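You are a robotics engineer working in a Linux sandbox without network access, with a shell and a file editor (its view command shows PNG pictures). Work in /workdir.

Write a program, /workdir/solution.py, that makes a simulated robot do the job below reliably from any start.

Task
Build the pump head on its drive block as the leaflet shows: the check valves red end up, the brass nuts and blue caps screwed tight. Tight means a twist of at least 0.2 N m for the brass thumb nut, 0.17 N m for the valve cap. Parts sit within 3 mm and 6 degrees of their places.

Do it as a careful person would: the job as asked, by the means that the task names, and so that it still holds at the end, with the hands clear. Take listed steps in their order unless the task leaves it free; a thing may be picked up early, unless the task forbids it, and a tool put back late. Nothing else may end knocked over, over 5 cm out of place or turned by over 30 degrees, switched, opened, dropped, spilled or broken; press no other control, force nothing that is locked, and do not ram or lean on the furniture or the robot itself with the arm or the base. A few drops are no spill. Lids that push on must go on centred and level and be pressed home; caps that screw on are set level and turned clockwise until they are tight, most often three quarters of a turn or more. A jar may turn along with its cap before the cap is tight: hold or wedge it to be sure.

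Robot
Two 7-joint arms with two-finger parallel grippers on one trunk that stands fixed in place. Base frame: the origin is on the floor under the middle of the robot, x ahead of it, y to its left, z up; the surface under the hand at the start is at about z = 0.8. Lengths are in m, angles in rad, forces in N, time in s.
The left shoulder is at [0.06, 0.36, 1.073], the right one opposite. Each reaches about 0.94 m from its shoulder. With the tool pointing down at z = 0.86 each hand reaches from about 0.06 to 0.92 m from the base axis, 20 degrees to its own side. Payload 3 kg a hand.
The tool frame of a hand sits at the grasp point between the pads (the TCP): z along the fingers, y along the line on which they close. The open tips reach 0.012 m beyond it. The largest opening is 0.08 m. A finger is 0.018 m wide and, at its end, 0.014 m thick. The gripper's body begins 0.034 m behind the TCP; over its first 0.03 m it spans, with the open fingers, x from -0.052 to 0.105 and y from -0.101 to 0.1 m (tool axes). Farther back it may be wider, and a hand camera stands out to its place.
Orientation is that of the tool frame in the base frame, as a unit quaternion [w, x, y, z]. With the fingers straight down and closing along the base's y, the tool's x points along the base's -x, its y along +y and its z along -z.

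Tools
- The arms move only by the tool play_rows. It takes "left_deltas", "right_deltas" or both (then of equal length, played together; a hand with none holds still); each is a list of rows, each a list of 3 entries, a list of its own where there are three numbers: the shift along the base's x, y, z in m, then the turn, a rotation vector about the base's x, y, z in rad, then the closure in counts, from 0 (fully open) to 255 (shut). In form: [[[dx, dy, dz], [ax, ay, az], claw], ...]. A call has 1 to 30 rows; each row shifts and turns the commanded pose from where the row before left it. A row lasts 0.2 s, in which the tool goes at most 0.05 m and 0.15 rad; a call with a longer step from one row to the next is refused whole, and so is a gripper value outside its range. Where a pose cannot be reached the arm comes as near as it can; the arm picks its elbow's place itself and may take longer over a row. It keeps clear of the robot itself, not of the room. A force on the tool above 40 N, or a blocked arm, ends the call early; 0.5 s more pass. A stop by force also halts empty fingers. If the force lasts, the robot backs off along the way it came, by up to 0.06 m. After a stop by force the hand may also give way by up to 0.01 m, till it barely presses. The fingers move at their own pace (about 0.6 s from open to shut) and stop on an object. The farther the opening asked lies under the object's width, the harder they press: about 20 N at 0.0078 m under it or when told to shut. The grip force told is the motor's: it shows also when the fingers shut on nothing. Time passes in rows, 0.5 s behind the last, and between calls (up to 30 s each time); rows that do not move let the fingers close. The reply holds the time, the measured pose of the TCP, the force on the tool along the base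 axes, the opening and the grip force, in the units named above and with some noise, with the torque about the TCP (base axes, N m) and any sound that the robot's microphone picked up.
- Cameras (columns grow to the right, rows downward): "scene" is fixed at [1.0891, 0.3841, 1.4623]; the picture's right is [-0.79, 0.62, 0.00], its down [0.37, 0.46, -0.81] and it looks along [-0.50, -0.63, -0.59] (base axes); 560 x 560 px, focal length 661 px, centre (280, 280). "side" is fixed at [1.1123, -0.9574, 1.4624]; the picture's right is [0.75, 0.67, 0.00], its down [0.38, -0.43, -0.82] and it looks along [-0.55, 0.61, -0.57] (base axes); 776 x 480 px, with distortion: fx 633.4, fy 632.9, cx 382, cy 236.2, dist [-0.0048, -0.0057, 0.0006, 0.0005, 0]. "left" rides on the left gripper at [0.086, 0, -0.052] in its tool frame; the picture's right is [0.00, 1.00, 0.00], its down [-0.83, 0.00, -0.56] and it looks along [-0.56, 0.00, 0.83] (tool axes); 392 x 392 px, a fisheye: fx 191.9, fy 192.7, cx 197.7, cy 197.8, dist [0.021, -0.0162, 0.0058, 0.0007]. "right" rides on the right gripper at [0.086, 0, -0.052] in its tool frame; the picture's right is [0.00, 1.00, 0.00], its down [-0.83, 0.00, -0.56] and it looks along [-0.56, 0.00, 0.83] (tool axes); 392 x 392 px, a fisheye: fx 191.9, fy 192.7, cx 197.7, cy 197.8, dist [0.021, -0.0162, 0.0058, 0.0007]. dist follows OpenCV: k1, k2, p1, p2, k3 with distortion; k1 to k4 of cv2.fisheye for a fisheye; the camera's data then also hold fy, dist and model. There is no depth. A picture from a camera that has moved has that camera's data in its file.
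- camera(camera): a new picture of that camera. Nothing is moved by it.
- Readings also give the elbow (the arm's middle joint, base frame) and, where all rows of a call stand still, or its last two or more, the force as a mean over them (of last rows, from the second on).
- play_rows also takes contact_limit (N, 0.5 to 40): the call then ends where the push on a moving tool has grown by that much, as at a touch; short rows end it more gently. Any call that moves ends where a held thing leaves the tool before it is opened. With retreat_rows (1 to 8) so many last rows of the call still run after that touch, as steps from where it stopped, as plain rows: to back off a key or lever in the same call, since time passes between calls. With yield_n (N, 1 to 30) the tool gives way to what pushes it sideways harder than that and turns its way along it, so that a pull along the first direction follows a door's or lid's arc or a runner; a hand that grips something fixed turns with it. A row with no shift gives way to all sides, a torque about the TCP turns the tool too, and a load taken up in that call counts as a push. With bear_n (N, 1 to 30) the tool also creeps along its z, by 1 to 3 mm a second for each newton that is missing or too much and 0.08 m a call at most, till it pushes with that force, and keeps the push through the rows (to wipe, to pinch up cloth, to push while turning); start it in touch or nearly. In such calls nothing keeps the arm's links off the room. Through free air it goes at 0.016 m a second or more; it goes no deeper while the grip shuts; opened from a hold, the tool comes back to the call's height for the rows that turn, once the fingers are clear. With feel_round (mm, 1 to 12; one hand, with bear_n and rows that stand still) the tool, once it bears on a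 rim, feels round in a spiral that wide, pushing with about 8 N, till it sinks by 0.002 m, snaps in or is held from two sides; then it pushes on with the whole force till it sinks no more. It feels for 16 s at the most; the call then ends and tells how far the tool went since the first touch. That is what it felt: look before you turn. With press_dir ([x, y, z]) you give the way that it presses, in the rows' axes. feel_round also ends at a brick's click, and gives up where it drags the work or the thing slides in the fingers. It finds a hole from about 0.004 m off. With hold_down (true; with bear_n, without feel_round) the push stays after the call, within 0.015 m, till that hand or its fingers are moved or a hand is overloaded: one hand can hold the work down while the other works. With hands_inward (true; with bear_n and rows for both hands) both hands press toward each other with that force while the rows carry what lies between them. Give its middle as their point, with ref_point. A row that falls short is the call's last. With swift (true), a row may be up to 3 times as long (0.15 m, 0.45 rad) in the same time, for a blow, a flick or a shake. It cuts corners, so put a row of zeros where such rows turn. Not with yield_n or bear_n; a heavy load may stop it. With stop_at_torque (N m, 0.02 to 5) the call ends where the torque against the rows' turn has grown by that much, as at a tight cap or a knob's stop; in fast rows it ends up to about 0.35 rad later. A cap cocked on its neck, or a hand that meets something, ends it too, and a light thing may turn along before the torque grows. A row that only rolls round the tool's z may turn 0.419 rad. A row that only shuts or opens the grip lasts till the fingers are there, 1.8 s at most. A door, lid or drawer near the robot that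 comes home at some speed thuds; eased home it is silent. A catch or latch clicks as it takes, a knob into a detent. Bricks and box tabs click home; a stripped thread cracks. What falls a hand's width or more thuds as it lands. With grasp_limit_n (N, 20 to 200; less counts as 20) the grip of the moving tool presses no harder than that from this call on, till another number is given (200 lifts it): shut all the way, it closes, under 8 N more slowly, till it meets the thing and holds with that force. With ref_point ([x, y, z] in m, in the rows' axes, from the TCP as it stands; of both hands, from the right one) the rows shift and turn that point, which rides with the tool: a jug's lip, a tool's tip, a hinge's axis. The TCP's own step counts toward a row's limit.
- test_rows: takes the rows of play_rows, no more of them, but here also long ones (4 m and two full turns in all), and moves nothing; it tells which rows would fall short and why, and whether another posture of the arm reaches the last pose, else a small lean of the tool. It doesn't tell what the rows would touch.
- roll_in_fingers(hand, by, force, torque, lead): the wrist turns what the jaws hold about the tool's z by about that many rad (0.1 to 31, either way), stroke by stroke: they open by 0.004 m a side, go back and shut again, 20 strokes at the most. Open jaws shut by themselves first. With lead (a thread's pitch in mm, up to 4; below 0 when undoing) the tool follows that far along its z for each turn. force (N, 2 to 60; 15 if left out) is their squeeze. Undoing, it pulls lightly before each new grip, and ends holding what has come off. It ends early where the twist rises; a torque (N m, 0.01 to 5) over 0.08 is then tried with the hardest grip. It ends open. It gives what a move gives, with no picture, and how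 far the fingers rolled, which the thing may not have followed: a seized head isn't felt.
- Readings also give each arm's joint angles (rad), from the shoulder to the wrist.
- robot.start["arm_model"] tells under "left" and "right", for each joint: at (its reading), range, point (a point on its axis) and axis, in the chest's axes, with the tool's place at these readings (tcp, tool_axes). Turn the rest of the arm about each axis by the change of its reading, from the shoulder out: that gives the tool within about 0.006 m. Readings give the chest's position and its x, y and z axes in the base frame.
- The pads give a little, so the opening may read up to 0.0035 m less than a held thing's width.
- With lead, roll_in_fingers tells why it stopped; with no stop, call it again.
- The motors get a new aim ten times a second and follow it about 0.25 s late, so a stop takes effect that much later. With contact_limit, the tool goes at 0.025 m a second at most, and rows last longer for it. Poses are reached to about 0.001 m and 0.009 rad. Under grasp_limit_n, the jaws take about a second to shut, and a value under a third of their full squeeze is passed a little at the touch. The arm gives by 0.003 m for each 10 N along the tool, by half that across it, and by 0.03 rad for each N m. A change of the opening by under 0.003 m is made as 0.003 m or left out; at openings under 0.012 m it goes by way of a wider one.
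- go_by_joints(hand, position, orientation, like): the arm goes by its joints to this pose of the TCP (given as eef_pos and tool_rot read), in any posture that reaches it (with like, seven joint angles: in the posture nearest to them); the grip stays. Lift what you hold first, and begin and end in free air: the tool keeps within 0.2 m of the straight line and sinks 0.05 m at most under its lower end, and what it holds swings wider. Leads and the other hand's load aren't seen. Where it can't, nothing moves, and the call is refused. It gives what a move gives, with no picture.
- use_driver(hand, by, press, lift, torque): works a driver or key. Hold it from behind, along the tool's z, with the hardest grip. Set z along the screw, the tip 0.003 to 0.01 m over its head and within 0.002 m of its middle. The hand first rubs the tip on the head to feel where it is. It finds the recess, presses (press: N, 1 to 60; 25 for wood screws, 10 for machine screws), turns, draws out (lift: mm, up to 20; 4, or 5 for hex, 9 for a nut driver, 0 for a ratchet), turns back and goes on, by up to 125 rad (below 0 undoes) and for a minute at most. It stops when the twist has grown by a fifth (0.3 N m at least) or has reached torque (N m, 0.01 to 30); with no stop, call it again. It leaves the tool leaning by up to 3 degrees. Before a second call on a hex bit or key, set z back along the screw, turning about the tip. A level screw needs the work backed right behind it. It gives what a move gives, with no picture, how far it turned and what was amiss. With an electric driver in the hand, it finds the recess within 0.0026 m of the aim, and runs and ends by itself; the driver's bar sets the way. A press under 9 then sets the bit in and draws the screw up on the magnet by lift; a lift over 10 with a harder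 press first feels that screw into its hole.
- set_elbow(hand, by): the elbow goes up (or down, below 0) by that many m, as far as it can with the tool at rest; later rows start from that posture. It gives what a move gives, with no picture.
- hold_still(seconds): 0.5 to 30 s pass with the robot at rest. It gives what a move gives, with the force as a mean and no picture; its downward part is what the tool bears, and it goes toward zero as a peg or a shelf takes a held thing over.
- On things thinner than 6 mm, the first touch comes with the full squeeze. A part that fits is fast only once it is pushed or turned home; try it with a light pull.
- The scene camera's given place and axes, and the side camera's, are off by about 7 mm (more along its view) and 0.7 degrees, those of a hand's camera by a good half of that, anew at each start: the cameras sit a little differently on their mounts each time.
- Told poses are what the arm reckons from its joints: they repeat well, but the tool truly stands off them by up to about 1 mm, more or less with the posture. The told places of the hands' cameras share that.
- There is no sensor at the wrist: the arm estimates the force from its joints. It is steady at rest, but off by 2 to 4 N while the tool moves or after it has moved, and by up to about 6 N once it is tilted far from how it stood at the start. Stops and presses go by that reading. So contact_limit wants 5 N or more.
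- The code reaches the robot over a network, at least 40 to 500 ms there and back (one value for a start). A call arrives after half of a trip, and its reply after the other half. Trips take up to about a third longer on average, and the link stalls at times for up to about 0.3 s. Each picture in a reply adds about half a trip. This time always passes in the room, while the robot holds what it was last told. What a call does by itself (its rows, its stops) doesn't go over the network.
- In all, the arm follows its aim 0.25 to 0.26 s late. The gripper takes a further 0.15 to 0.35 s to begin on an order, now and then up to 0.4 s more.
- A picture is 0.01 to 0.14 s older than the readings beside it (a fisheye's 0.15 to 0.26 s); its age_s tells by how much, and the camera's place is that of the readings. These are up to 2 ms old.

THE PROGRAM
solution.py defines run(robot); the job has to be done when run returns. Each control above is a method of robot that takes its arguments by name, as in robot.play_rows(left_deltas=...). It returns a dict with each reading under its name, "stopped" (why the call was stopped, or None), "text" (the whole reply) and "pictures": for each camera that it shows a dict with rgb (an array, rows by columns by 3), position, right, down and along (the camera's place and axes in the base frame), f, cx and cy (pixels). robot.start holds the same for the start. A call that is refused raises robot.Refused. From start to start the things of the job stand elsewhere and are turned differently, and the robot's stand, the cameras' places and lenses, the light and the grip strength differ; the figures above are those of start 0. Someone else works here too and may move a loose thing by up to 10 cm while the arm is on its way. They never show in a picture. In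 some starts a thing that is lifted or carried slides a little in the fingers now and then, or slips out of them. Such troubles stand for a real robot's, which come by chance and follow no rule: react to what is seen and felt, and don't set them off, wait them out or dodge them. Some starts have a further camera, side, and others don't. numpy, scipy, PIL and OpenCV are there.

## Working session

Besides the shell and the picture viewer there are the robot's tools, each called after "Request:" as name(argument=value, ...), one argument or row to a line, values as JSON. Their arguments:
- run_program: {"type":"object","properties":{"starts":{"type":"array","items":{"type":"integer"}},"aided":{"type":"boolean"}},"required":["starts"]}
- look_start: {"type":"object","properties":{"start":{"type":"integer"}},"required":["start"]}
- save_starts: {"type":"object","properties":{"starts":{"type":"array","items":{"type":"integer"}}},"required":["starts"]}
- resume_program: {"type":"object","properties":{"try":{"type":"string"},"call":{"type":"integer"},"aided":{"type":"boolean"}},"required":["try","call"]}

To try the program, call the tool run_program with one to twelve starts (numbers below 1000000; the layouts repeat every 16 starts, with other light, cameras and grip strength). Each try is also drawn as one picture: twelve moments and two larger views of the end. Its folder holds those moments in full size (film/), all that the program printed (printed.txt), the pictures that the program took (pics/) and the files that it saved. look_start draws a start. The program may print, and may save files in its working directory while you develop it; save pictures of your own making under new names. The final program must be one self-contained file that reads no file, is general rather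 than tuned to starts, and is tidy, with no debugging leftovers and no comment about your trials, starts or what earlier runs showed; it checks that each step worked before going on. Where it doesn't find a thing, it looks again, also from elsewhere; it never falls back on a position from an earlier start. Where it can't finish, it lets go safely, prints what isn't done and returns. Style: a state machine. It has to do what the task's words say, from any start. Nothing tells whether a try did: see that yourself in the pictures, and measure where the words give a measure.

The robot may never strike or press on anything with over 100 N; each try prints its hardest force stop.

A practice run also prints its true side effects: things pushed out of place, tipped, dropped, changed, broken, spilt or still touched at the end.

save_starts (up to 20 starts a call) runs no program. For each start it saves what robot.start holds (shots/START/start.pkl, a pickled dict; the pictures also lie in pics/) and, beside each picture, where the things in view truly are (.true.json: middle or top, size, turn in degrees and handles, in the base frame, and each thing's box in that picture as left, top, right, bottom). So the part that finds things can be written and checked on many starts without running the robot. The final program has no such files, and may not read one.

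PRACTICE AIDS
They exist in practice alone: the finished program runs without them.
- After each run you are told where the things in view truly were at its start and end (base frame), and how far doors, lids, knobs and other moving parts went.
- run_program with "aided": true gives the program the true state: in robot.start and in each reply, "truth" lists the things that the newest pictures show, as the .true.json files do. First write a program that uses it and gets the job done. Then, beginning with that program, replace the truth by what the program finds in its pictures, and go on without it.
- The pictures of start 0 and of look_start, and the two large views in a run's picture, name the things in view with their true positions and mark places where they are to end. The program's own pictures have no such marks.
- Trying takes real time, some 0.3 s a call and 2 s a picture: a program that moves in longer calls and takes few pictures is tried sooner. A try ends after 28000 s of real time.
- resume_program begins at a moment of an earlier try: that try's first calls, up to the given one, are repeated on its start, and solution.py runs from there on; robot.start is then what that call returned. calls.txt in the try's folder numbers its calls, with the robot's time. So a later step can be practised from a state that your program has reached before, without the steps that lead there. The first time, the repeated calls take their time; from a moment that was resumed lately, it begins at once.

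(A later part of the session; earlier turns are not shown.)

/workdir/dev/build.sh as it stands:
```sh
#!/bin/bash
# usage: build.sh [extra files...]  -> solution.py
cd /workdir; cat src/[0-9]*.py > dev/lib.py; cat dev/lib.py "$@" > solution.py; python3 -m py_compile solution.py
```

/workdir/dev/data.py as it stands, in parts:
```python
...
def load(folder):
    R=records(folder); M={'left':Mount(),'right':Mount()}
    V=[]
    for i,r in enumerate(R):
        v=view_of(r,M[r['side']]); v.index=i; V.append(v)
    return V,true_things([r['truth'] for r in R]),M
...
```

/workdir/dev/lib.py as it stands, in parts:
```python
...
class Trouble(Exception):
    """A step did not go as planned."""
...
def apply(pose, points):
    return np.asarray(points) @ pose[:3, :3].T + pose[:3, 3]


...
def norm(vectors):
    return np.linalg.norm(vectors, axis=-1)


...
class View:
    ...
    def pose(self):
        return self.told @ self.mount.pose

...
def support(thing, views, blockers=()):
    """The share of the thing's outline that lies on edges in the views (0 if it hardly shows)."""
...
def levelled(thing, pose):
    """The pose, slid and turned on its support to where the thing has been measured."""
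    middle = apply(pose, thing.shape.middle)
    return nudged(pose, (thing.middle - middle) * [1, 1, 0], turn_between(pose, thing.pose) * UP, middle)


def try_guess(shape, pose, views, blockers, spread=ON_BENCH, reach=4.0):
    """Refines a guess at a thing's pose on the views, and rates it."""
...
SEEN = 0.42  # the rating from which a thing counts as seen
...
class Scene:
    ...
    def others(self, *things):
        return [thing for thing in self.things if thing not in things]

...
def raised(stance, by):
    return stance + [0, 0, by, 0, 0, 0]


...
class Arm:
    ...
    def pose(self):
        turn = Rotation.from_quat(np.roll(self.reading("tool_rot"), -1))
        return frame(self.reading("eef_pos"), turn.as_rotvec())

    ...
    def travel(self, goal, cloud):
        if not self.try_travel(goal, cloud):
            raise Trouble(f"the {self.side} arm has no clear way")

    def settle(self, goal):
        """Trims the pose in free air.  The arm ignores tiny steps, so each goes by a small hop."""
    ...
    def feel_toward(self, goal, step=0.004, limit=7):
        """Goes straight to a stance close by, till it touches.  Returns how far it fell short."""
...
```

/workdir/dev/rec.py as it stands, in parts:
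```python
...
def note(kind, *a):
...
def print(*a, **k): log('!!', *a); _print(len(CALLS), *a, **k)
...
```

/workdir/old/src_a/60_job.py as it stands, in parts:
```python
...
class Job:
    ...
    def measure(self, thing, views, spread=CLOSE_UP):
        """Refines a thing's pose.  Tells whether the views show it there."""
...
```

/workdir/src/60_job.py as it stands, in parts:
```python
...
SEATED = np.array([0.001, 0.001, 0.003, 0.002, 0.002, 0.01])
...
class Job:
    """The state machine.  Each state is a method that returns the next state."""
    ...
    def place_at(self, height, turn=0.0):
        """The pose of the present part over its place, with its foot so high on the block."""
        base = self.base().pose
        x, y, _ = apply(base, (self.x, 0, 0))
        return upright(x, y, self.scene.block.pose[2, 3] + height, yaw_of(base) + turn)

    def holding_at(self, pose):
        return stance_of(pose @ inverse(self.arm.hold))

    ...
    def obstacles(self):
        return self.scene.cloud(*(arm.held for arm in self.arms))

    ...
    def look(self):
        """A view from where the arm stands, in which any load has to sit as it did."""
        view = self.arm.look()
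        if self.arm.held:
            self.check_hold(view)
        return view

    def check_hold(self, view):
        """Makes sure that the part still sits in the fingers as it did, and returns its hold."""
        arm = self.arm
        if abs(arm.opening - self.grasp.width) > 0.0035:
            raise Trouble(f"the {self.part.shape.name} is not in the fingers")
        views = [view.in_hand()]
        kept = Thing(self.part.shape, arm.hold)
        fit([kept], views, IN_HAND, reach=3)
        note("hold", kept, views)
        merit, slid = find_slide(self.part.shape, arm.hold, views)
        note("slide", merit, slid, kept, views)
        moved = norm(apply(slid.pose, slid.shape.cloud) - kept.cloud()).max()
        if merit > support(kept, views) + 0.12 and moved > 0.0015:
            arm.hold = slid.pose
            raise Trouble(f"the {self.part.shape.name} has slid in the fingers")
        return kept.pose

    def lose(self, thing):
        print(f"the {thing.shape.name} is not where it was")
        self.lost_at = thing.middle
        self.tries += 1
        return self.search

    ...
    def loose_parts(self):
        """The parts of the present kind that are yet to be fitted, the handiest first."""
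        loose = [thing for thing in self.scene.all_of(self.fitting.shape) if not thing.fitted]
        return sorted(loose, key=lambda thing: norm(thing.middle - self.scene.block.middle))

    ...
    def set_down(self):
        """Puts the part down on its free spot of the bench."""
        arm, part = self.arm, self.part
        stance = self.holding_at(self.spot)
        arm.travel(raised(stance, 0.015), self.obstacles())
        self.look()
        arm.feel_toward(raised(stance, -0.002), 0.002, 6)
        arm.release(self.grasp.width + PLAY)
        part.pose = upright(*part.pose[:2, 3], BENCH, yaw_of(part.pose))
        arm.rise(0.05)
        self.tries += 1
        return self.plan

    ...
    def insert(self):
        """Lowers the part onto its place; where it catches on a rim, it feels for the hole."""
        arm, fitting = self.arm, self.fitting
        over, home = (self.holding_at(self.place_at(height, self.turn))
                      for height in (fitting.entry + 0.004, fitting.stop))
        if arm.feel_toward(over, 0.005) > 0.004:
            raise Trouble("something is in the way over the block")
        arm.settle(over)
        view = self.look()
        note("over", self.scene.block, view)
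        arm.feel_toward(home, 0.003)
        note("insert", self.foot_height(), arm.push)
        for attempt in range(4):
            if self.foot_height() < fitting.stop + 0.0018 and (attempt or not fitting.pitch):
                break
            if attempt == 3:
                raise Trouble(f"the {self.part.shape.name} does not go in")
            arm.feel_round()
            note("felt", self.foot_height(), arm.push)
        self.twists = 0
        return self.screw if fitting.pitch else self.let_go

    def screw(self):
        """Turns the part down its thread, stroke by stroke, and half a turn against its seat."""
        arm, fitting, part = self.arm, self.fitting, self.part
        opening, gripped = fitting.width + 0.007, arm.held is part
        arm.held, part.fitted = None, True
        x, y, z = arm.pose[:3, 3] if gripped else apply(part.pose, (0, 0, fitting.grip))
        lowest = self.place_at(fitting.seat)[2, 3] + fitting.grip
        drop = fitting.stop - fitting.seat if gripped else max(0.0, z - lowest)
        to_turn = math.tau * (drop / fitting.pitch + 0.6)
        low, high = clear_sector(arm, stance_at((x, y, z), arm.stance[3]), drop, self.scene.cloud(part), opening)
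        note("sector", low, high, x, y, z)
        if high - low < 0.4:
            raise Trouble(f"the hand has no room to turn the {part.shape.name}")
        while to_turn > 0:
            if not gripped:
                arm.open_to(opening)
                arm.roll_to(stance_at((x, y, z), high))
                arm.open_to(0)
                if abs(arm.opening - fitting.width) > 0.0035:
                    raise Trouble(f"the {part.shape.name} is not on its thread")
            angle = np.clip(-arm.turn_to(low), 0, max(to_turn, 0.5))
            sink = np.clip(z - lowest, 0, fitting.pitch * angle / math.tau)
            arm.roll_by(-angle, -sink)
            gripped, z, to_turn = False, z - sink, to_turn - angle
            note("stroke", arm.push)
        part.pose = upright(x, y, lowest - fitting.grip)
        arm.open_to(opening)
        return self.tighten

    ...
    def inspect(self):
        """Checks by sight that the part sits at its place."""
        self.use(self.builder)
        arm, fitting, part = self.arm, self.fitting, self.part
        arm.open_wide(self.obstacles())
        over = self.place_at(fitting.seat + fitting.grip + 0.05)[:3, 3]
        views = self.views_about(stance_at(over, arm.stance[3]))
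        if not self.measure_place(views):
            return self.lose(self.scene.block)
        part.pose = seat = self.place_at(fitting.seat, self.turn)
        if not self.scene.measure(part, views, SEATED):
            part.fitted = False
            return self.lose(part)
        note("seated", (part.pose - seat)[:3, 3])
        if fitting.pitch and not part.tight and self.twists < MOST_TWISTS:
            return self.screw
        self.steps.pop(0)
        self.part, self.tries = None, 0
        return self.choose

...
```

```bash
cd /workdir; python3 - <<'E'
s=open('src/60_job.py').read()
def rep(a,b):
    global s
    assert s.count(a)==1,(a,s.count(a))
    s=s.replace(a,b)
rep('''        """Makes sure that the part still sits in the fingers as it did, and returns its hold."""''',
    '''        """Makes sure that the part is still in the fingers, and follows it if it has slid."""''')
rep('''        if merit > support(kept, views) + 0.12 and moved > 0.0015:
            arm.hold = slid.pose
            raise Trouble(f"the {self.part.shape.name} has slid in the fingers")
        return kept.pose
''','''        if merit < support(kept, views) + 0.1 or moved < 0.0015:
            return kept.pose
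        print(f"the {self.part.shape.name} has slid in the fingers")
        arm.hold = slid.pose
        self.part.pose = arm.pose @ arm.hold
        return slid.pose
''')
rep('''        """A view from where the arm stands, in which any load has to sit as it did."""''',
    '''        """A view from where the arm stands, with a check on any load."""''')
rep('''        arm, part = self.arm, self.part
        stance = self.holding_at(self.spot)
        arm.travel(raised(stance, 0.015), self.obstacles())
        self.look()
        arm.feel_toward(raised(stance, -0.002), 0.002, 6)
''','''        arm, part = self.arm, self.part
        arm.travel(raised(self.holding_at(self.spot), 0.02), self.obstacles())
        self.look()
        arm.feel_toward(raised(self.holding_at(self.spot), -0.002), 0.002, 6)
''')
rep('''        arm.settle(over)
        view = self.look()
        note("over", self.scene.block, view)
''','''        arm.settle(over)
        hold = arm.hold
        view = self.look()
        note("over", self.scene.block, view)
        if arm.hold is not hold:
            self.tries += 1
            return self.carry
''')
rep('''        x, y, z = arm.pose[:3, 3] if gripped else apply(part.pose, (0, 0, fitting.grip))
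''','''        (x, y), z = (arm.pose if gripped else part.pose)[:2, 3], part.pose[2, 3] + fitting.grip
''')
rep('''        part.pose = seat = self.place_at(fitting.seat, self.turn)
        if not self.scene.measure(part, views, SEATED):
            part.fitted = False
            return self.lose(part)
        note("seated", (part.pose - seat)[:3, 3])
''','''        seat = self.place_at(fitting.seat, self.turn)
        merit, found = try_guess(part.shape, seat, views, self.scene.others(part), SEATED, 5.0)
        note("seated", merit, (found.pose - seat)[:3, 3], views)
        if merit < SEEN or norm((found.pose - seat)[:3, 3]) > 0.003:
            part.fitted = False
            return self.lose(part)
        part.pose = levelled(found, seat)
''')
open('src/60_job.py','w').write(s)
E
cat > dev/skip.py <<'E'

_choose = Job.choose
def choose(self):
    while self.steps and not self.arm.held and not (self.part and self.part.fitted):
        self.fitting, self.x = self.steps[0]
        if self.loose_parts() and self.tries < 9: break
        print('DEV skip', self.fitting.shape.name); self.steps.pop(0); self.part, self.tries = None, 0
    return _choose(self)
Job.choose = choose
E
dev/build.sh dev/rec.py; export OMP_NUM_THREADS=1; (timeout 550 python3 dev/plans.py 0 1 2 3 4 5 6 7 > /tmp/p0.txt 2>&1 &) ; timeout 550 python3 dev/plans.py 8 9 10 11 12 13 14 15 >/tmp/p1.txt 2>&1; sleep 20; cat /tmp/p0.txt /tmp/p1.txt
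```

```text
0 0s head(0.60,-0.44,r0.55) direct l-0.20
1 3s seal(0.90,0.04,r0.90) l l0.70->(0.74,0.00); LEAFLET for seal(0.93,-0.23,r0.88) [ 0.47 -0.21  0.92  0.61 -0.95 -1.03]; seal(0.93,-0.23,r0.88) r l0.48->(0.82,-0.30); cap(0.90,0.14,r0.87) l l0.48->(0.74,0.00); BACK [ 0.41 -0.61  0.92  0.63 -0.95 -1.03]
2 1s LEAFLET for plate(0.94,-0.44,r0.89) [ 0.46 -0.28  0.92  0.61 -0.95 -1.03]; **plate(0.94,-0.44,r0.89) drag; BACK [ 0.4  -0.68  0.92  0.63 -0.95 -1.03]
3 3s LEAFLET for plate(0.93,-0.28,r0.88) [ 0.46 -0.17  0.92  0.63 -0.95 -1.03]; plate(0.93,-0.28,r0.88) r l0.48->(0.80,-0.36); seal(0.89,-0.02,r0.89) r l0.58->(0.72,0.00); seal(0.73,0.18,r0.69) l l0.00->(0.70,0.06); nut(0.86,-0.19,r0.82) r l-0.20->(0.80,-0.18); valve(0.85,0.06,r0.84) l l-0.20->(0.74,0.00); capillary(0.67,0.14,r0.65) r l0.00->(0.68,0.08); BACK [ 0.41 -0.57  0.92  0.63 -0.95 -1.03]
4 2s seal(0.74,0.09,r0.74) direct l0.20; nut(0.83,-0.18,r0.79) r l-0.20->(0.80,-0.18); cap(0.45,-0.23,r0.41) r l0.20->(0.44,-0.18)
5 3s seal(0.77,0.21,r0.72) l l0.00->(0.56,0.22); nut(0.77,-0.01,r0.80) r l-0.20->(0.72,0.02); valve(0.73,0.12,r0.71) l l0.00->(0.72,0.02); cap(0.82,-0.07,r0.82) r l0.35->(0.78,-0.10); capillary(0.85,0.06,r0.85) l l0.35->(0.56,0.06)
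6 2s piston(0.78,-0.05,r0.78) direct l-0.20; piston(0.78,-0.10,r0.77) r l0.00->(0.64,-0.14); seal(0.86,-0.19,r0.82) r l-0.20->(0.62,-0.16); valve(0.63,-0.27,r0.58) r l0.00->(0.58,-0.20); cap(0.82,0.05,r0.82) l l0.20->(0.60,0.02)
7 1s LEAFLET for valve(0.91,-0.09,r0.89) [ 0.47 -0.32  0.92  0.63 -0.95 -1.03]; valve(0.91,-0.09,r0.89) r l0.58->(0.76,-0.10); BACK [ 0.42 -0.72  0.92  0.63 -0.95 -1.03]
8 4s seal(0.80,-0.10,r0.78) direct l0.20; nut(0.84,-0.02,r0.85) l l0.48->(0.76,-0.04); valve(0.69,0.15,r0.67) direct l-0.20; cap(0.78,0.07,r0.78) l l0.00->(0.72,0.02); capillary(0.67,0.23,r0.62) 2s l l0.00->(0.66,0.12)
9 3s plate(0.59,-0.46,r0.54) r l0.00 ROLL-0.12->(0.76,-0.46); seal(0.85,0.14,r0.82) l l-0.20->(0.74,-0.02); nut(0.56,-0.21,r0.52) r l0.20->(0.58,-0.18); LEAFLET for nut(0.92,-0.18,r0.88) [ 0.46 -0.23  0.92  0.63 -0.95 -1.03]; nut(0.92,-0.18,r0.88) r l-0.58->(0.82,-0.28); valve(0.87,0.02,r0.88) r l0.70->(0.76,-0.04); BACK [ 0.41 -0.63  0.92  0.63 -0.95 -1.03]
10 2s cap(0.86,-0.25,r0.81) r l-0.20->(0.82,-0.32); capillary(0.51,-0.17,r0.49) r l0.20->(0.52,-0.16)
11 2s seal(0.79,-0.04,r0.80) direct l0.20; seal(0.68,0.20,r0.64) l l0.00->(0.52,0.24); head(0.83,-0.11,r0.81) r l0.35->(0.80,-0.16); valve(0.74,0.03,r0.76) direct l0.20; capillary(0.88,-0.04,r0.88) l l0.48->(0.76,-0.04)
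12 4s plate(0.88,-0.43,r0.83) r l-0.20->(0.82,-0.44); seal(0.76,0.06,r0.76) l l0.00->(0.72,0.02); valve(0.81,-0.10,r0.79) direct l-0.20; LEAFLET for cap(0.93,-0.30,r0.88) [ 0.46 -0.21  0.89 -2.49  0.95  1.03]; cap(0.87,-0.13,r0.84) r l-0.20->(0.80,-0.16); cap(0.93,-0.30,r0.88) r l0.48->(0.82,-0.30); capillary(0.55,0.06,r0.57) r l0.00->(0.52,0.06); BACK [ 0.41 -0.61  0.89 -2.51  0.95  1.03]
13 2s seal(0.74,0.27,r0.69) l l0.00->(0.68,0.08); cap(0.79,-0.05,r0.79) r l-0.20->(0.76,-0.04); cap(0.86,0.17,r0.83) l l-0.20->(0.70,0.06); capillary(0.68,0.26,r0.63) l l0.00->(0.66,0.12)
14 4s nut(0.55,-0.38,r0.49) r l0.35->(0.58,-0.38); valve(0.72,0.14,r0.70) l l0.00->(0.68,0.08); LEAFLET for valve(0.86,-0.12,r0.84) [ 0.46 -0.2   0.89 -2.51  0.95  1.03]; valve(0.86,-0.12,r0.84) direct l-0.20; cap(0.82,-0.08,r0.81) r l0.20->(0.78,-0.10); BACK [ 0.41 -0.6   0.89 -2.51  0.95  1.03]
15 3s seal(0.49,-0.22,r0.45) direct l-0.20; seal(0.80,0.08,r0.79) l l0.00->(0.72,0.02); LEAFLET for nut(0.90,-0.53,r0.86) [ 0.45 -0.28  0.92  0.65 -0.95 -1.03]; nut(0.90,-0.53,r0.86) r l0.35->(0.80,-0.52); valve(0.74,0.10,r0.72) direct l-0.20; cap(0.88,-0.18,r0.84) r l-0.20->(0.80,-0.18); cap(0.92,-0.06,r0.91) r l0.80->(0.80,-0.18); BACK [ 0.41 -0.68  0.92  0.63 -0.95 -1.03]
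```

```bash
cd /workdir; dev/build.sh dev/rec.py dev/skip.py; export OMP_NUM_THREADS=1; timeout 300 python3 dev/blind.py 0 2 2>&1 | cut -c1-200; (nohup sh -c 'while true; do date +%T; free -m | sed -n 2p; ps -eo rss,pcpu,cmd --sort=-rss | head -5 | cut -c1-100; sleep 60; done' > /tmp/mon.txt 2>&1 &)
```

```text
0 calls 833 sim 1117 cpu 6.7 pics 224 setdowns 0 sectors [3.0, 3.0, 3.0, 3.0]
     833 all parts are fitted
2 calls 905 sim 1252 cpu 8.9 pics 244 setdowns 0 sectors [3.0, 3.0, 3.0, 3.0]
     905 all parts are fitted
```

Request:
run_program(
  starts=[0,2,7,9],
  aided=true,
)

```text
start 0: the program ran to its end; ended at 1524 s after 1217 calls; force stops 0; side effects: none; picture: runs/025_start0/film.png
truly, at the start (base frame, m): pump drive block middle [0.619, -0.279, 0.852], turned 94.0 degrees; wash plate middle [0.785, -0.438, 0.809], turned -46.0 degrees; pump head middle [0.604, -0.436, 0.821], turned 10.0 degrees; piston middle [0.595, -0.059, 0.839], turned 89.0 degrees; piston seal middle [0.702, 0.066, 0.804], turned -74.0 degrees; check valve middle [0.745, -0.029, 0.812], turned -171.0 degrees; piston middle [0.595, -0.014, 0.839], turned 89.0 degrees; piston seal middle [0.447, -0.086, 0.804], turned -173.0 degrees; check valve middle [0.464, 0.067, 0.812], turned -112.0 degrees; link capillary middle [0.48, -0.117, 0.823], turned -107.0 degrees; brass thumb nut middle [0.68, -0.01, 0.808], turned -44.0 degrees; valve cap middle [0.731, -0.246, 0.813], turned -17.0 degrees; brass thumb nut middle [0.52, -0.225, 0.808], turned -12.0 degrees; valve cap middle [0.803, -0.079, 0.813], turned -148.0 degrees; leaflet middle [0.395, -0.581, 0.933], turned 86.0 degrees; piston holder middle [0.596, 0.016, 0.81], turned 89.0 degrees
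truly, at the end (base frame, m): pump drive block middle [0.618, -0.279, 0.852], turned 93.0 degrees; wash plate middle [0.618, -0.279, 0.859], turned 93.0 degrees; pump head middle [0.618, -0.279, 0.889], turned 93.0 degrees; piston middle [0.62, -0.304, 0.859], turned 60.0 degrees; piston seal middle [0.619, -0.304, 0.872], turned -101.0 degrees; check valve middle [0.62, -0.304, 0.908], turned 163.0 degrees; piston middle [0.617, -0.254, 0.859], turned 60.0 degrees; piston seal middle [0.617, -0.254, 0.872], turned 116.0 degrees; check valve middle [0.617, -0.254, 0.908], turned -153.0 degrees; link capillary middle [0.618, -0.279, 0.945], turned 93.0 degrees; brass thumb nut middle [0.614, -0.211, 0.91], turned -70.0 degrees; valve cap middle [0.62, -0.304, 0.917], turned -34.0 degrees; brass thumb nut middle [0.622, -0.347, 0.904], turned 3.0 degrees; valve cap middle [0.617, -0.254, 0.917], turned 179.0 degrees; leaflet middle [0.395, -0.581, 0.933], turned 86.0 degrees
453 screw: the hand has no room to turn the brass thumb nut
472 the brass thumb nut is not where it was
494 pick: the brass thumb nut is not between the fingers
519 pick: the brass thumb nut is not between the fingers
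545 pick: the brass thumb nut is not between the fingers
571 pick: the brass thumb nut is not between the fingers
596 pick: the brass thumb nut is not between the fingers
622 pick: the brass thumb nut is not between the fingers
646 pick: the brass thumb nut is not between the fingers
658 DEV skip brass thumb nut
992 all parts are fitted

start 2: the program ran to its end; ended at 1716 s after 1207 calls; force stops 0; side effects: none; picture: runs/025_start2/film.png
truly, at the start (base frame, m): pump drive block middle [0.662, -0.306, 0.852], turned 89.0 degrees; wash plate middle [0.944, -0.438, 0.809], turned 89.0 degrees; pump head middle [0.614, -0.616, 0.821], turned -66.0 degrees; piston middle [0.552, -0.127, 0.839], turned 97.0 degrees; piston seal middle [0.575, -0.273, 0.804], turned 159.0 degrees; check valve middle [0.79, -0.197, 0.812], turned -168.0 degrees; piston middle [0.546, -0.083, 0.839], turned 97.0 degrees; piston seal middle [0.751, -0.029, 0.804], turned 46.0 degrees; check valve middle [0.613, 0.044, 0.812], turned 151.0 degrees; link capillary middle [0.599, 0.134, 0.823], turned 13.0 degrees; brass thumb nut middle [0.767, -0.368, 0.808], turned 124.0 degrees; valve cap middle [0.816, -0.131, 0.813], turned -144.0 degrees; brass thumb nut middle [0.582, -0.451, 0.808], turned 131.0 degrees; valve cap middle [0.78, -0.444, 0.813], turned -106.0 degrees; leaflet middle [0.421, -0.482, 0.933], turned 89.0 degrees; piston holder middle [0.542, -0.053, 0.81], turned 97.0 degrees
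truly, at the end (base frame, m): pump drive block middle [0.673, -0.303, 0.852], turned 88.0 degrees; wash plate middle [0.673, -0.303, 0.859], turned 88.0 degrees; pump head middle [0.673, -0.303, 0.889], turned 88.0 degrees; piston middle [0.598, -0.201, 0.807], turned -68.0 degrees; piston seal middle [0.673, -0.328, 0.872], turned -179.0 degrees; check valve middle [0.674, -0.278, 0.908], turned -170.0 degrees; piston middle [0.673, -0.328, 0.859], turned 76.0 degrees; piston seal middle [0.674, -0.277, 0.872], turned 12.0 degrees; check valve middle [0.673, -0.328, 0.908], turned 137.0 degrees; link capillary middle [0.673, -0.302, 0.945], turned -92.0 degrees; brass thumb nut middle [0.671, -0.371, 0.904], turned 103.0 degrees; valve cap middle [0.673, -0.328, 0.917], turned -162.0 degrees; brass thumb nut middle [0.675, -0.235, 0.905], turned 62.0 degrees; valve cap middle [0.674, -0.278, 0.917], turned -134.0 degrees; leaflet middle [0.418, -0.482, 0.933], turned 89.0 degrees
104 carry: the right arm did not get through (stopped in row 4 (right hand): the held thing left the tool; the commanded pose is now the measured one)
154 DEV skip piston
857 screw: the right wrist did not get round (stopped in row 5 (right hand): the held thing left the tool; the commanded pose is now the measured one)
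1017 all parts are fitted

start 7: the program ran to its end; ended at 1432 s after 1105 calls; force stops 0; side effects: none; picture: runs/025_start7/film.png
truly, at the start (base frame, m): pump drive block middle [0.727, -0.25, 0.852], turned -166.0 degrees; wash plate middle [0.639, -0.625, 0.809], turned -154.0 degrees; pump head middle [0.676, -0.466, 0.821], turned 58.0 degrees; piston middle [0.543, -0.051, 0.839], turned 93.0 degrees; piston seal middle [0.609, 0.004, 0.804], turned 15.0 degrees; check valve middle [0.595, -0.101, 0.812], turned 44.0 degrees; piston middle [0.541, -0.006, 0.839], turned 93.0 degrees; piston seal middle [0.58, -0.154, 0.804], turned -80.0 degrees; check valve middle [0.906, -0.089, 0.812], turned 130.0 degrees; link capillary middle [0.751, -0.024, 0.823], turned 4.0 degrees; brass thumb nut middle [0.573, -0.194, 0.808], turned -108.0 degrees; valve cap middle [0.401, 0.033, 0.813], turned 47.0 degrees; brass thumb nut middle [0.748, -0.068, 0.808], turned 147.0 degrees; valve cap middle [0.632, 0.057, 0.813], turned -30.0 degrees; leaflet middle [0.44, -0.523, 0.933], turned 90.0 degrees; piston holder middle [0.539, 0.024, 0.81], turned 93.0 degrees
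truly, at the end (base frame, m): pump drive block middle [0.726, -0.25, 0.852], turned -165.0 degrees; wash plate middle [0.726, -0.25, 0.859], turned -165.0 degrees; pump head middle [0.727, -0.249, 0.889], turned 14.0 degrees; piston middle [0.703, -0.256, 0.859], turned 72.0 degrees; piston seal middle [0.751, -0.244, 0.872], turned 19.0 degrees; check valve middle [0.702, -0.256, 0.908], turned 28.0 degrees; piston middle [0.751, -0.244, 0.859], turned 71.0 degrees; piston seal middle [0.703, -0.256, 0.872], turned -80.0 degrees; check valve middle [0.751, -0.243, 0.908], turned 144.0 degrees; link capillary middle [0.726, -0.249, 0.945], turned 14.0 degrees; brass thumb nut middle [0.661, -0.267, 0.904], turned -171.0 degrees; valve cap middle [0.751, -0.243, 0.917], turned -11.0 degrees; brass thumb nut middle [0.792, -0.233, 0.904], turned 101.0 degrees; valve cap middle [0.703, -0.256, 0.917], turned -73.0 degrees; leaflet middle [0.439, -0.522, 0.933], turned 89.0 degrees
928 all parts are fitted

start 9: the program ran to its end; ended at 330 s after 240 calls; force stops 2, the hardest at 40 N; side effects: none; picture: runs/025_start9/film.png
truly, at the start (base frame, m): pump drive block middle [0.713, -0.225, 0.852], turned -116.0 degrees; wash plate middle [0.592, -0.464, 0.809], turned -97.0 degrees; pump head middle [0.66, -0.54, 0.821], turned 84.0 degrees; piston middle [0.606, -0.048, 0.839], turned 95.0 degrees; piston seal middle [0.538, -0.057, 0.804], turned 29.0 degrees; check valve middle [0.662, -0.402, 0.812], turned -114.0 degrees; piston middle [0.602, -0.004, 0.839], turned 95.0 degrees; piston seal middle [0.849, 0.141, 0.804], turned -74.0 degrees; check valve middle [0.874, 0.016, 0.812], turned -29.0 degrees; link capillary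 middle [0.694, 0.069, 0.823], turned -15.0 degrees; brass thumb nut middle [0.919, -0.185, 0.808], turned 53.0 degrees; valve cap middle [0.563, -0.102, 0.813], turned -13.0 degrees; brass thumb nut middle [0.562, -0.213, 0.808], turned -74.0 degrees; valve cap middle [0.519, -0.008, 0.813], turned -78.0 degrees; leaflet middle [0.428, -0.428, 0.933], turned 90.0 degrees; piston holder middle [0.6, 0.026, 0.81], turned 95.0 degrees
truly, at the end (base frame, m): pump drive block middle [0.713, -0.225, 0.852], turned -116.0 degrees; wash plate middle [0.592, -0.464, 0.809], turned -97.0 degrees; pump head middle [0.66, -0.54, 0.821], turned 84.0 degrees; piston middle [0.701, -0.248, 0.859], turned 77.0 degrees; piston seal middle [0.538, -0.057, 0.804], turned 29.0 degrees; check valve middle [0.662, -0.402, 0.812], turned -114.0 degrees; piston middle [0.5, 0.077, 0.833], turned 92.0 degrees; piston seal middle [0.849, 0.141, 0.804], turned -74.0 degrees; check valve middle [0.874, 0.016, 0.812], turned -29.0 degrees; link capillary middle [0.694, 0.069, 0.823], turned -15.0 degrees; brass thumb nut middle [0.919, -0.185, 0.808], turned 53.0 degrees; valve cap middle [0.563, -0.102, 0.813], turned -13.0 degrees; brass thumb nut middle [0.562, -0.213, 0.808], turned -74.0 degrees; valve cap middle [0.519, -0.008, 0.813], turned -78.0 degrees; leaflet middle [0.428, -0.428, 0.933], turned 90.0 degrees
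138 pick: the piston is not in the fingers
139 set_down: the right arm did not get through (stopped in row 12 (right hand): the force on the tool passed its limit at 40 N (the readings are from after the stop); the commanded pose is now the measured one)
140 set_down: the right arm did not get through (stopped in row 9 (right hand): the force on the tool passed its limit at 40 N (the readings are from after the stop); the commanded pose is now the measured one)
143 set_down: the right arm fell short
146 set_down: the right arm fell short
149 set_down: the piston is not in the fingers
151 set_down: the piston is not in the fingers
153 set_down: the piston is not in the fingers
155 set_down: the piston is not in the fingers
157 set_down: the piston is not in the fingers
159 set_down: the piston is not in the fingers
161 set_down: the piston is not in the fingers
163 set_down: the piston is not in the fingers
165 set_down: the piston is not in the fingers
167 set_down: the piston is not in the fingers
172 not done: a piston is not fitted
172 not done: a wash plate is not fitted
172 not done: a piston seal is not fitted
172 not done: a piston seal is not fitted
172 not done: a pump head is not fitted
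172 not done: a brass thumb nut is not fitted
172 not done: a brass thumb nut is not fitted
172 not done: a check valve is not fitted
172 not done: a check valve is not fitted
172 not done: a valve cap is not fitted
172 not done: a valve cap is not fitted
172 not done: a link capillary is not fitted
```

View /workdir/runs/025_start7/film.png

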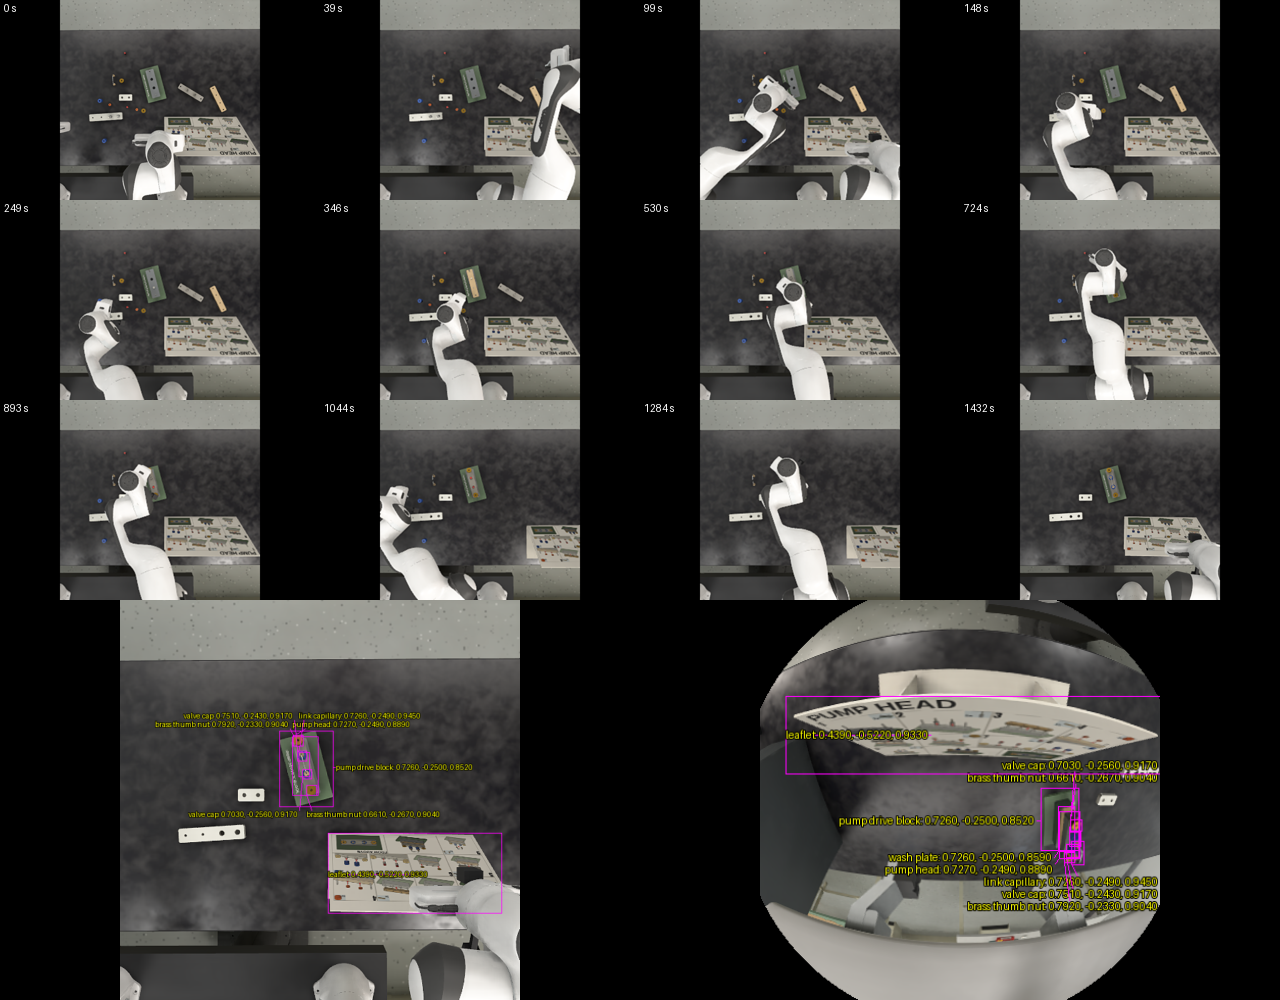

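```bash
cd /workdir; tail -8 /tmp/mon.txt; awk '$1>=640' runs/025_start7/log.txt | cut -c1-190
```

```text
 3992  0.0 ps -eo rss,pcpu,cmd --sort=-rss
05:23:02
Mem:            3984         345        3568          13         300        3639
  RSS %CPU CMD
14036  0.5 /process_api --firecracker-init --addr 0.0.0.0:2024 --max-ws-buffer-size 32768 --block-lo
 4200  0.0 sh -c while true; do date +%T; free -m | sed -n 2p; ps -eo rss,pcpu,cmd --sort=-rss | hea
 3944  0.0 ps -eo rss,pcpu,cmd --sort=-rss
 640   between sup 0.69 #159 <true [ 0.1 -0.2  0. ] z0.8 yaw145 tilt0>
 643   hold [-0.05  0.4  -0.02] sup 0.62 w 0.0088 [#160] <true [ 0.2 -0.3  0.1] z0.825 yaw145 tilt0>
 643     slide 0.64 [-0.   0.1  0. ] [-0. -0. -0.]
 643 CARRY t1013 check valve@[ 0.7598 -0.0987  0.8249]/14.7 
 645   hold [-0.06  0.22 -0.07] sup 0.60 w 0.0088 [#161] <true [-0.  -0.4 -0.2] z0.932 yaw144 tilt1>
 645     slide 0.60 [-0. -0. -0.] [-0. -0.  0.]
 647   hold [-0.05  0.02 -0.02] sup 0.61 w 0.0088 [#162] <true [0.7 0.5 0.5] z0.932 yaw144 tilt1>
 647     slide 0.61 [-0.1  0.1  0. ] [0. 0. 0.]
 649   hold [-0.05  0.38 -0.05] sup 0.58 w 0.0088 [#163] <true [ 0.5  0.7 -0.1] z0.932 yaw144 tilt0>
 649     slide 0.58 [-0.  0. -0.] [ 0. -0. -0.]
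 649   measure drive block [-0.2  0.2 -0.1] merit 0.78 [#161 #162 #163] <true [ 0.2 -0.3 -0.4] z0.8 yaw-165 tilt0>
 649   measure pump head [0.4 0.2 0.3] merit 0.72 [#161 #162 #163] <true [ 0.8  0.4 -0.3] z0.868 yaw15 tilt0>
 649 INSERT t1020 check valve@[ 0.7505 -0.2437  0.9321]/14.0 
 654   hold [-0.04  0.17 -0.03] sup 0.55 w 0.0088 [#164] <true [ 0.5  0.7 -0.2] z0.914 yaw144 tilt0>
 654     slide 0.57 [-0.  0.  0.] [ 0. -0.  0.]
 654   over sup 0.80 #164 <true [ 0.2 -0.3 -0.5] z0.8 yaw-165 tilt0>
 655   insert 0.0978 1.1000 <true [-0.3  0.6  0.2] z0.898 yaw144 tilt1>
 655 LET_GO t1028 check valve@[ 0.7503 -0.2436  0.8978]/14.2 
 657 INSPECT t1030 check valve@[ 0.7504 -0.2433  0.896 ]/14.1 
 664   measure drive block [-0.2 -0.  -0.3] merit 0.77 [#165 #166 #167] <true [ 0.3 -0.3 -0.2] z0.8 yaw-165 tilt0>
 664   measure pump head [0.3 0.  0.6] merit 0.69 [#165 #166 #167] <true [ 0.6  0.4 -0.6] z0.868 yaw15 tilt0>
 664   seated 0.7488 [-0.0004 -0.0002  0.0006] [#165 #166 #167] <true [0.7 0.3 0. ] z0.896 yaw144 tilt0>
 664 PLAN t1038  
 664 APPROACH t1038 valve cap@[0.6316 0.0568 0.8   ]/-0.0 right [0.632 0.057 0.824 4.451 0.    0.   ] spot None
 670   measure valve cap [-0.1  0.3  0. ] merit 0.75 [#168 #169 #170] <true [ 0.5 -0.1 -0. ] z0.8 yaw-30 tilt0>
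 670 PICK t1046 valve cap@[0.6315 0.0571 0.8   ]/0.0 
 676   between sup 0.62 #171 <true [ 0.5 -0.1 -0. ] z0.8 yaw-30 tilt0>
 679   hold [-0.15  0.12 -0.14] sup 0.67 w 0.022 [#172] <true [-0.5 -0.3 -0.4] z0.824 yaw-30 tilt0>
 679     slide 0.67 [-0.  0. -0.] [ 0.  0. -0.]
 679 CARRY t1057 valve cap@[0.6315 0.0573 0.8244]/0.1 
 681   hold [-0.18  0.01 -0.06] sup 0.70 w 0.022 [#173] <true [0.2 0.  0.1] z0.942 yaw-46 tilt0>
 681     slide 0.70 [-0.1  0.   0. ] [-0.  0. -0.]
 683   hold [-0.13  0.06 -0.07] sup 0.69 w 0.022 [#174] <true [-0.2 -0.6  0.1] z0.942 yaw-46 tilt0>
 683     slide 0.69 [-0.  0.  0.] [ 0.  0. -0.]
 685   hold [-0.11  0.03 -0.06] sup 0.69 w 0.022 [#175] <true [-0.3 -0.3  0.4] z0.942 yaw-46 tilt0>
 685     slide 0.69 [-0.  0.  0.] [-0.  0. -0.]
 685   measure drive block [ 0.2 -0.1 -0.1] merit 0.75 [#173 #174 #175] <true [-0.1 -0.1 -0.4] z0.8 yaw-165 tilt0>
 685   measure pump head [0.3 0.1 0.7] merit 0.70 [#173 #174 #175] <true [-0.1  0.5 -0.7] z0.868 yaw15 tilt0>
 685 INSERT t1065 valve cap@[ 0.7023 -0.2558  0.9416]/-15.7 
 689   hold [-0.14  0.05 -0.06] sup 0.67 w 0.022 [#176] <true [-0.1 -0.7 -0.5] z0.923 yaw-46 tilt0>
 689     slide 0.67 [-0. -0.  0.] [-0.  0.  0.]
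 689   over sup 0.78 #176 <true [-0.1 -0.1 -0.5] z0.8 yaw-165 tilt0>
 690   insert 0.1085 0.9000 <true [-0.7 -0.7 -0.5] z0.908 yaw-46 tilt0>
 691   felt 0.1085 1.3000 <true [-0.8 -0.7 -0.5] z0.908 yaw-46 tilt0>
 691 SCREW t1077 valve cap@[ 0.7028 -0.2552  0.9085]/-15.7 
 691   sector -3.6951 -0.6951 0.7029 -0.2553 0.9325 <true [-0.8 -0.7 -0.5] z0.908 yaw-46 tilt0>
 692   stroke 3.6000 <true [-0.8 -0.7 -0.5] z0.908 yaw-137 tilt0>
 697   stroke 2.8000 <true [-0.8 -0.7 -1.5] z0.907 yaw51 tilt0>
 702   stroke 0.4000 <true [-0.8 -0.7 -1.5] z0.907 yaw-121 tilt0>
 707   stroke 1.1000 <true [-0.8 -0.7 -2.5] z0.906 yaw69 tilt0>
 712   stroke 0.3000 <true [-0.8 -0.7 -3.5] z0.905 yaw-103 tilt0>
 717   stroke 0.5000 <true [-0.8 -0.7 -4.5] z0.904 yaw85 tilt0>
 722   stroke 0.6000 <true [-0.8 -0.7 -4.5] z0.904 yaw-71 tilt0>
 727   stroke 0.2000 <true [-0.8 -0.7 -4.5] z0.904 yaw-73 tilt0>
 728 TIGHTEN t1139 valve cap@[ 0.7029 -0.2553  0.904 ]/0.0 
 741   twist 0.0004 1.3000 True <true [-0.9 -0.7  0. ] z0.904 yaw-73 tilt0>
 746   twisted 24.2000 <true [-0.9 -0.7  0. ] z0.904 yaw-73 tilt0>
 747 INSPECT t1163 valve cap@[ 0.7029 -0.2553  0.9044]/0.0 
 754   measure drive block [-0.4 -0.  -0.3] merit 0.75 [#177 #178 #179] <true [ 0.2  0.1 -0.2] z0.8 yaw-165 tilt0>
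 754   measure pump head [0.2 0.1 0.6] merit 0.70 [#177 #178 #179] <true [-0.   0.5 -0.6] z0.868 yaw15 tilt0>
 754   seated 0.7885 [-0.0007 -0.     -0.0001] [#177 #178 #179] <true [-0.7 -0.6 -0.4] z0.904 yaw-73 tilt0>
 754 PLAN t1170  
 754 APPROACH t1170 valve cap@[0.4011 0.034  0.8   ]/0.0 right [0.401 0.034 0.824 4.713 0.    0.   ] spot None
 760   measure valve cap [-0.1 -0.6 -0. ] merit 0.78 [#180 #181 #182] <true [-0.  -0.5  0. ] z0.8 yaw47 tilt0>
 760 PICK t1180 valve cap@[0.401  0.0335 0.8   ]/0.0 
 767   between sup 0.54 #183 <true [-0.  -0.5 -0. ] z0.8 yaw47 tilt0>
 770   hold [-0.16  0.24 -0.15] sup 0.67 w 0.022 [#184] <true [ 0.  -0.6 -0. ] z0.825 yaw46 tilt0>
 770     slide 0.67 [-0. -0. -0.] [-0.  0. -0.]
 770 CARRY t1190 valve cap@[0.401  0.0336 0.825 ]/0.0 
 772   hold [-0.24 -0.03 -0.06] sup 0.68 w 0.022 [#185] <true [-0.4  0.6 -0.6] z0.941 yaw15 tilt0>
 772     slide 0.68 [-0.1 -0.   0.1] [-0. -0.  0.]
 774   hold [-0.18 -0.03 -0.05] sup 0.72 w 0.022 [#186] <true [-0.  -0.1  0.1] z0.942 yaw15 tilt0>
 774     slide 0.72 [-0.1 -0.   0. ] [-0.  0.  0.]
 776   hold [-0.15 -0.22 -0.05] sup 0.62 w 0.022 [#187] <true [-0.7  0.3 -0.2] z0.941 yaw15 tilt0>
 776     slide 0.62 [-0.1  0.   0. ] [-0.  0. -0.]
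 776   measure drive block [-0.   0.5 -0.4] merit 0.79 [#185 #186 #187] <true [ 0.1 -0.4 -0.1] z0.8 yaw-165 tilt0>
 776   measure pump head [-0.2 -0.1  0.8] merit 0.74 [#185 #186 #187] <true [ 0.2  0.2 -0.8] z0.868 yaw15 tilt0>
 776 INSERT t1199 valve cap@[ 0.7517 -0.2433  0.9412]/-31.2 
 782   hold [-0.24 -0.06 -0.08] sup 0.69 w 0.022 [#188] <true [0.4 0.  0.6] z0.924 yaw15 tilt0>
 782     slide 0.69 [-0.1  0.   0.1] [-0.  0. -0.]
 782   over sup 0.75 #188 <true [ 0.1 -0.4 -0.5] z0.8 yaw-165 tilt0>
 783   insert 0.1085 -0.8000 <true [ 0.2 -0.  -0.5] z0.908 yaw15 tilt0>
 784   felt 0.1085 -0.5000 <true [ 0.1 -0.  -0.5] z0.908 yaw15 tilt0>
 784 SCREW t1212 valve cap@[ 0.7509 -0.243   0.9085]/-30.9 
 784   sector -3.6891 -0.6891 0.7510 -0.2432 0.9325 <true [ 0.1 -0.  -0.5] z0.908 yaw15 tilt0>
 785   stroke 0.0000 <true [ 0.1 -0.  -0.5] z0.908 yaw-75 tilt0>
 790   stroke -0.6000 <true [ 0.1 -0.  -1.5] z0.907 yaw112 tilt0>
 795   stroke 0.8000 <true [ 0.1 -0.  -1.5] z0.907 yaw-60 tilt0>
 800   stroke 0.6000 <true [ 0.1 -0.  -2.5] z0.906 yaw130 tilt0>
 805   stroke -0.1000 <true [ 0.1 -0.  -3.5] z0.905 yaw-42 tilt0>
 810   stroke 1.1000 <true [ 0.1 -0.  -4.5] z0.904 yaw146 tilt0>
 815   stroke 1.0000 <true [ 0.1 -0.  -4.5] z0.904 yaw-10 tilt0>
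 820   stroke 0.4000 <true [ 0.1 -0.  -4.5] z0.904 yaw-11 tilt0>
 821 TIGHTEN t1274 valve cap@[ 0.751  -0.2432  0.904 ]/0.0 
 835   twist 0.0003 2.2000 True <true [0.  0.2 0. ] z0.904 yaw-11 tilt0>
 841   twisted 26.6000 <true [0.  0.2 0. ] z0.904 yaw-11 tilt0>
 842 INSPECT t1299 valve cap@[ 0.751  -0.2432  0.9043]/0.0 
 849   measure drive block [-0.2 -0.4 -0.3] merit 0.78 [#189 #190 #191] <true [ 0.2 -0.  -0.2] z0.8 yaw-165 tilt0>
 849   measure pump head [-0.2  0.1  0.7] merit 0.79 [#189 #190 #191] <true [ 0.4  0.5 -0.7] z0.868 yaw14 tilt0>
 849   seated 0.7912 [-0.0001  0.0002  0.    ] [#189 #190 #191] <true [ 0.1  0.6 -0.3] z0.904 yaw-11 tilt0>
 849 PLAN t1306  
 849 APPROACH t1306 link capillary@[ 0.7508 -0.0246  0.8   ]/3.4 right [ 0.751 -0.025  0.825  4.772  0.     0.   ] spot None
 855   measure link capillary [0.1 0.2 0.1] merit 0.76 [#192 #193 #194] <true [ 0.2  0.4 -0.5] z0.8 yaw4 tilt0>
 855 PICK t1314 link capillary@[ 0.7508 -0.0244  0.8   ]/3.7 
 863   between sup 0.44 #195 <true [ 0.2  0.4 -0.4] z0.8 yaw4 tilt0>
 866   hold [-0.25  0.12 -0.42] sup 0.71 w 0.0617 [#196] <true [-0.4  0.5  0.6] z0.825 yaw4 tilt0>
 866     slide 0.72 [ 0.3 -0.  -0.3] [ 0.  -1.3  0. ]
 866 CARRY t1326 link capillary@[ 0.7505 -0.0245  0.825 ]/3.4 
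 868   hold [-0.23  0.06 -0.39] sup 0.69 w 0.0617 [#197] <true [-0.4 -0.1  0.2] z0.952 yaw14 tilt0>
 868     slide 0.69 [ 0.3 -0.  -0.3] [ 0.  -1.2  0. ]
 870   hold [-0.09  0.05 -0.45] sup 0.68 w 0.0617 [#198] <true [-0.5  0.1 -0. ] z0.952 yaw14 tilt0>
 870     slide 0.67 [ 0.2 -0.  -0.2] [-0.  -0.5  0. ]
 872   hold [-0.24  0.04 -0.43] sup 0.66 w 0.0617 [#199] <true [-0.5  0.   0.2] z0.952 yaw14 tilt0>
 872     slide 0.64 [ 0.3 -0.  -0.3] [ 0.  -1.1  0. ]
 872   measure drive block [-0.2 -0.1 -0.2] merit 0.70 [#197 #198 #199] <true [ 0.4  0.2 -0.3] z0.8 yaw-165 tilt0>
 872   measure pump head [0.2 0.3 0.3] merit 0.76 [#197 #198 #199] <true [ 0.4  0.4 -0.3] z0.868 yaw14 tilt0>
 872 INSERT t1334 link capillary@[ 0.7265 -0.2501  0.9515]/13.8 
 876   hold [-0.21  0.04 -0.44] sup 0.66 w 0.0617 [#200] <true [0.1 0.3 0.2] z0.934 yaw15 tilt0>
 876     slide 0.65 [ 0.3  0.  -0.3] [ 0. -1.  0.]
 876   over sup 0.66 #200 <true [ 0.4  0.2 -0.5] z0.8 yaw-165 tilt0>
 877   insert 0.1272 0.7000 <true [-0.3  0.6  0.5] z0.927 yaw15 tilt0>
 877 LET_GO t1340 link capillary@[ 0.7274 -0.2496  0.9272]/14.3 
 878 PUSH_HOME t1341 link capillary@[ 0.7266 -0.2494  0.922 ]/14.1 
 888   push 0.0010 14.7000 <true [ 0.4  0.4 -0.3] z0.922 yaw14 tilt0>
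 891   push 0.9590 20.8000 <true [ 0.4  0.4 -0.3] z0.922 yaw14 tilt0>
 893   push 0.9589 27.7000 <true [ 0.4  0.4 -0.3] z0.922 yaw14 tilt0>
 895   push 0.9589 32.8000 <true [ 0.4  0.4 -0.3] z0.922 yaw14 tilt0>
 896 INSPECT t1358 link capillary@[ 0.7266 -0.2494  0.922 ]/14.1 
 903   measure drive block [ 0.3  0.  -0.5] merit 0.72 [#201 #202 #203] <true [ 0.2  0.1 -0. ] z0.8 yaw-165 tilt0>
 903   measure pump head [0.  0.  0.2] merit 0.72 [#201 #202 #203] <true [ 0.1  0.3 -0.2] z0.868 yaw14 tilt0>
 903   seated 0.7472 [-0.0008 -0.0002 -0.    ] [#201 #202 #203] <true [-0.8  0.4 -0.3] z0.922 yaw14 tilt0>
 903 RETURN_LEAFLET t1365  
 909   views [#204 #205 #206] 
 909   leaflet [0.68[ 0.386 -0.771] 0.36[ 0.387 -0.703] 0.31[ 0.268 -0.647] 0.27[ 0.387 -0.581] 0.23[ 0.343 -0.625]] 
 913   pinch [ 0.4178 -0.5689  0.9167  0.6241 -0.9502 -1.0349] 0.0031 [1.8000 -3.6000 4.6000] 
 914   slid None 0.0031 [0.6000 -4.7000 5.1000] 
 926   views [#207 #208 #209] 
 926   leaflet [0.69[ 0.437 -0.522] 0.35[ 0.438 -0.455] 0.29[ 0.293 -0.508] 0.26[ 0.316 -0.393] 0.18[ 0.35  -0.593]] 
 926   leaflet at leaflet@[ 0.4364 -0.5217  0.8   ]/88.6 0.0025 
 926 FINISH t1426  
 928 !! all parts are fitted
```

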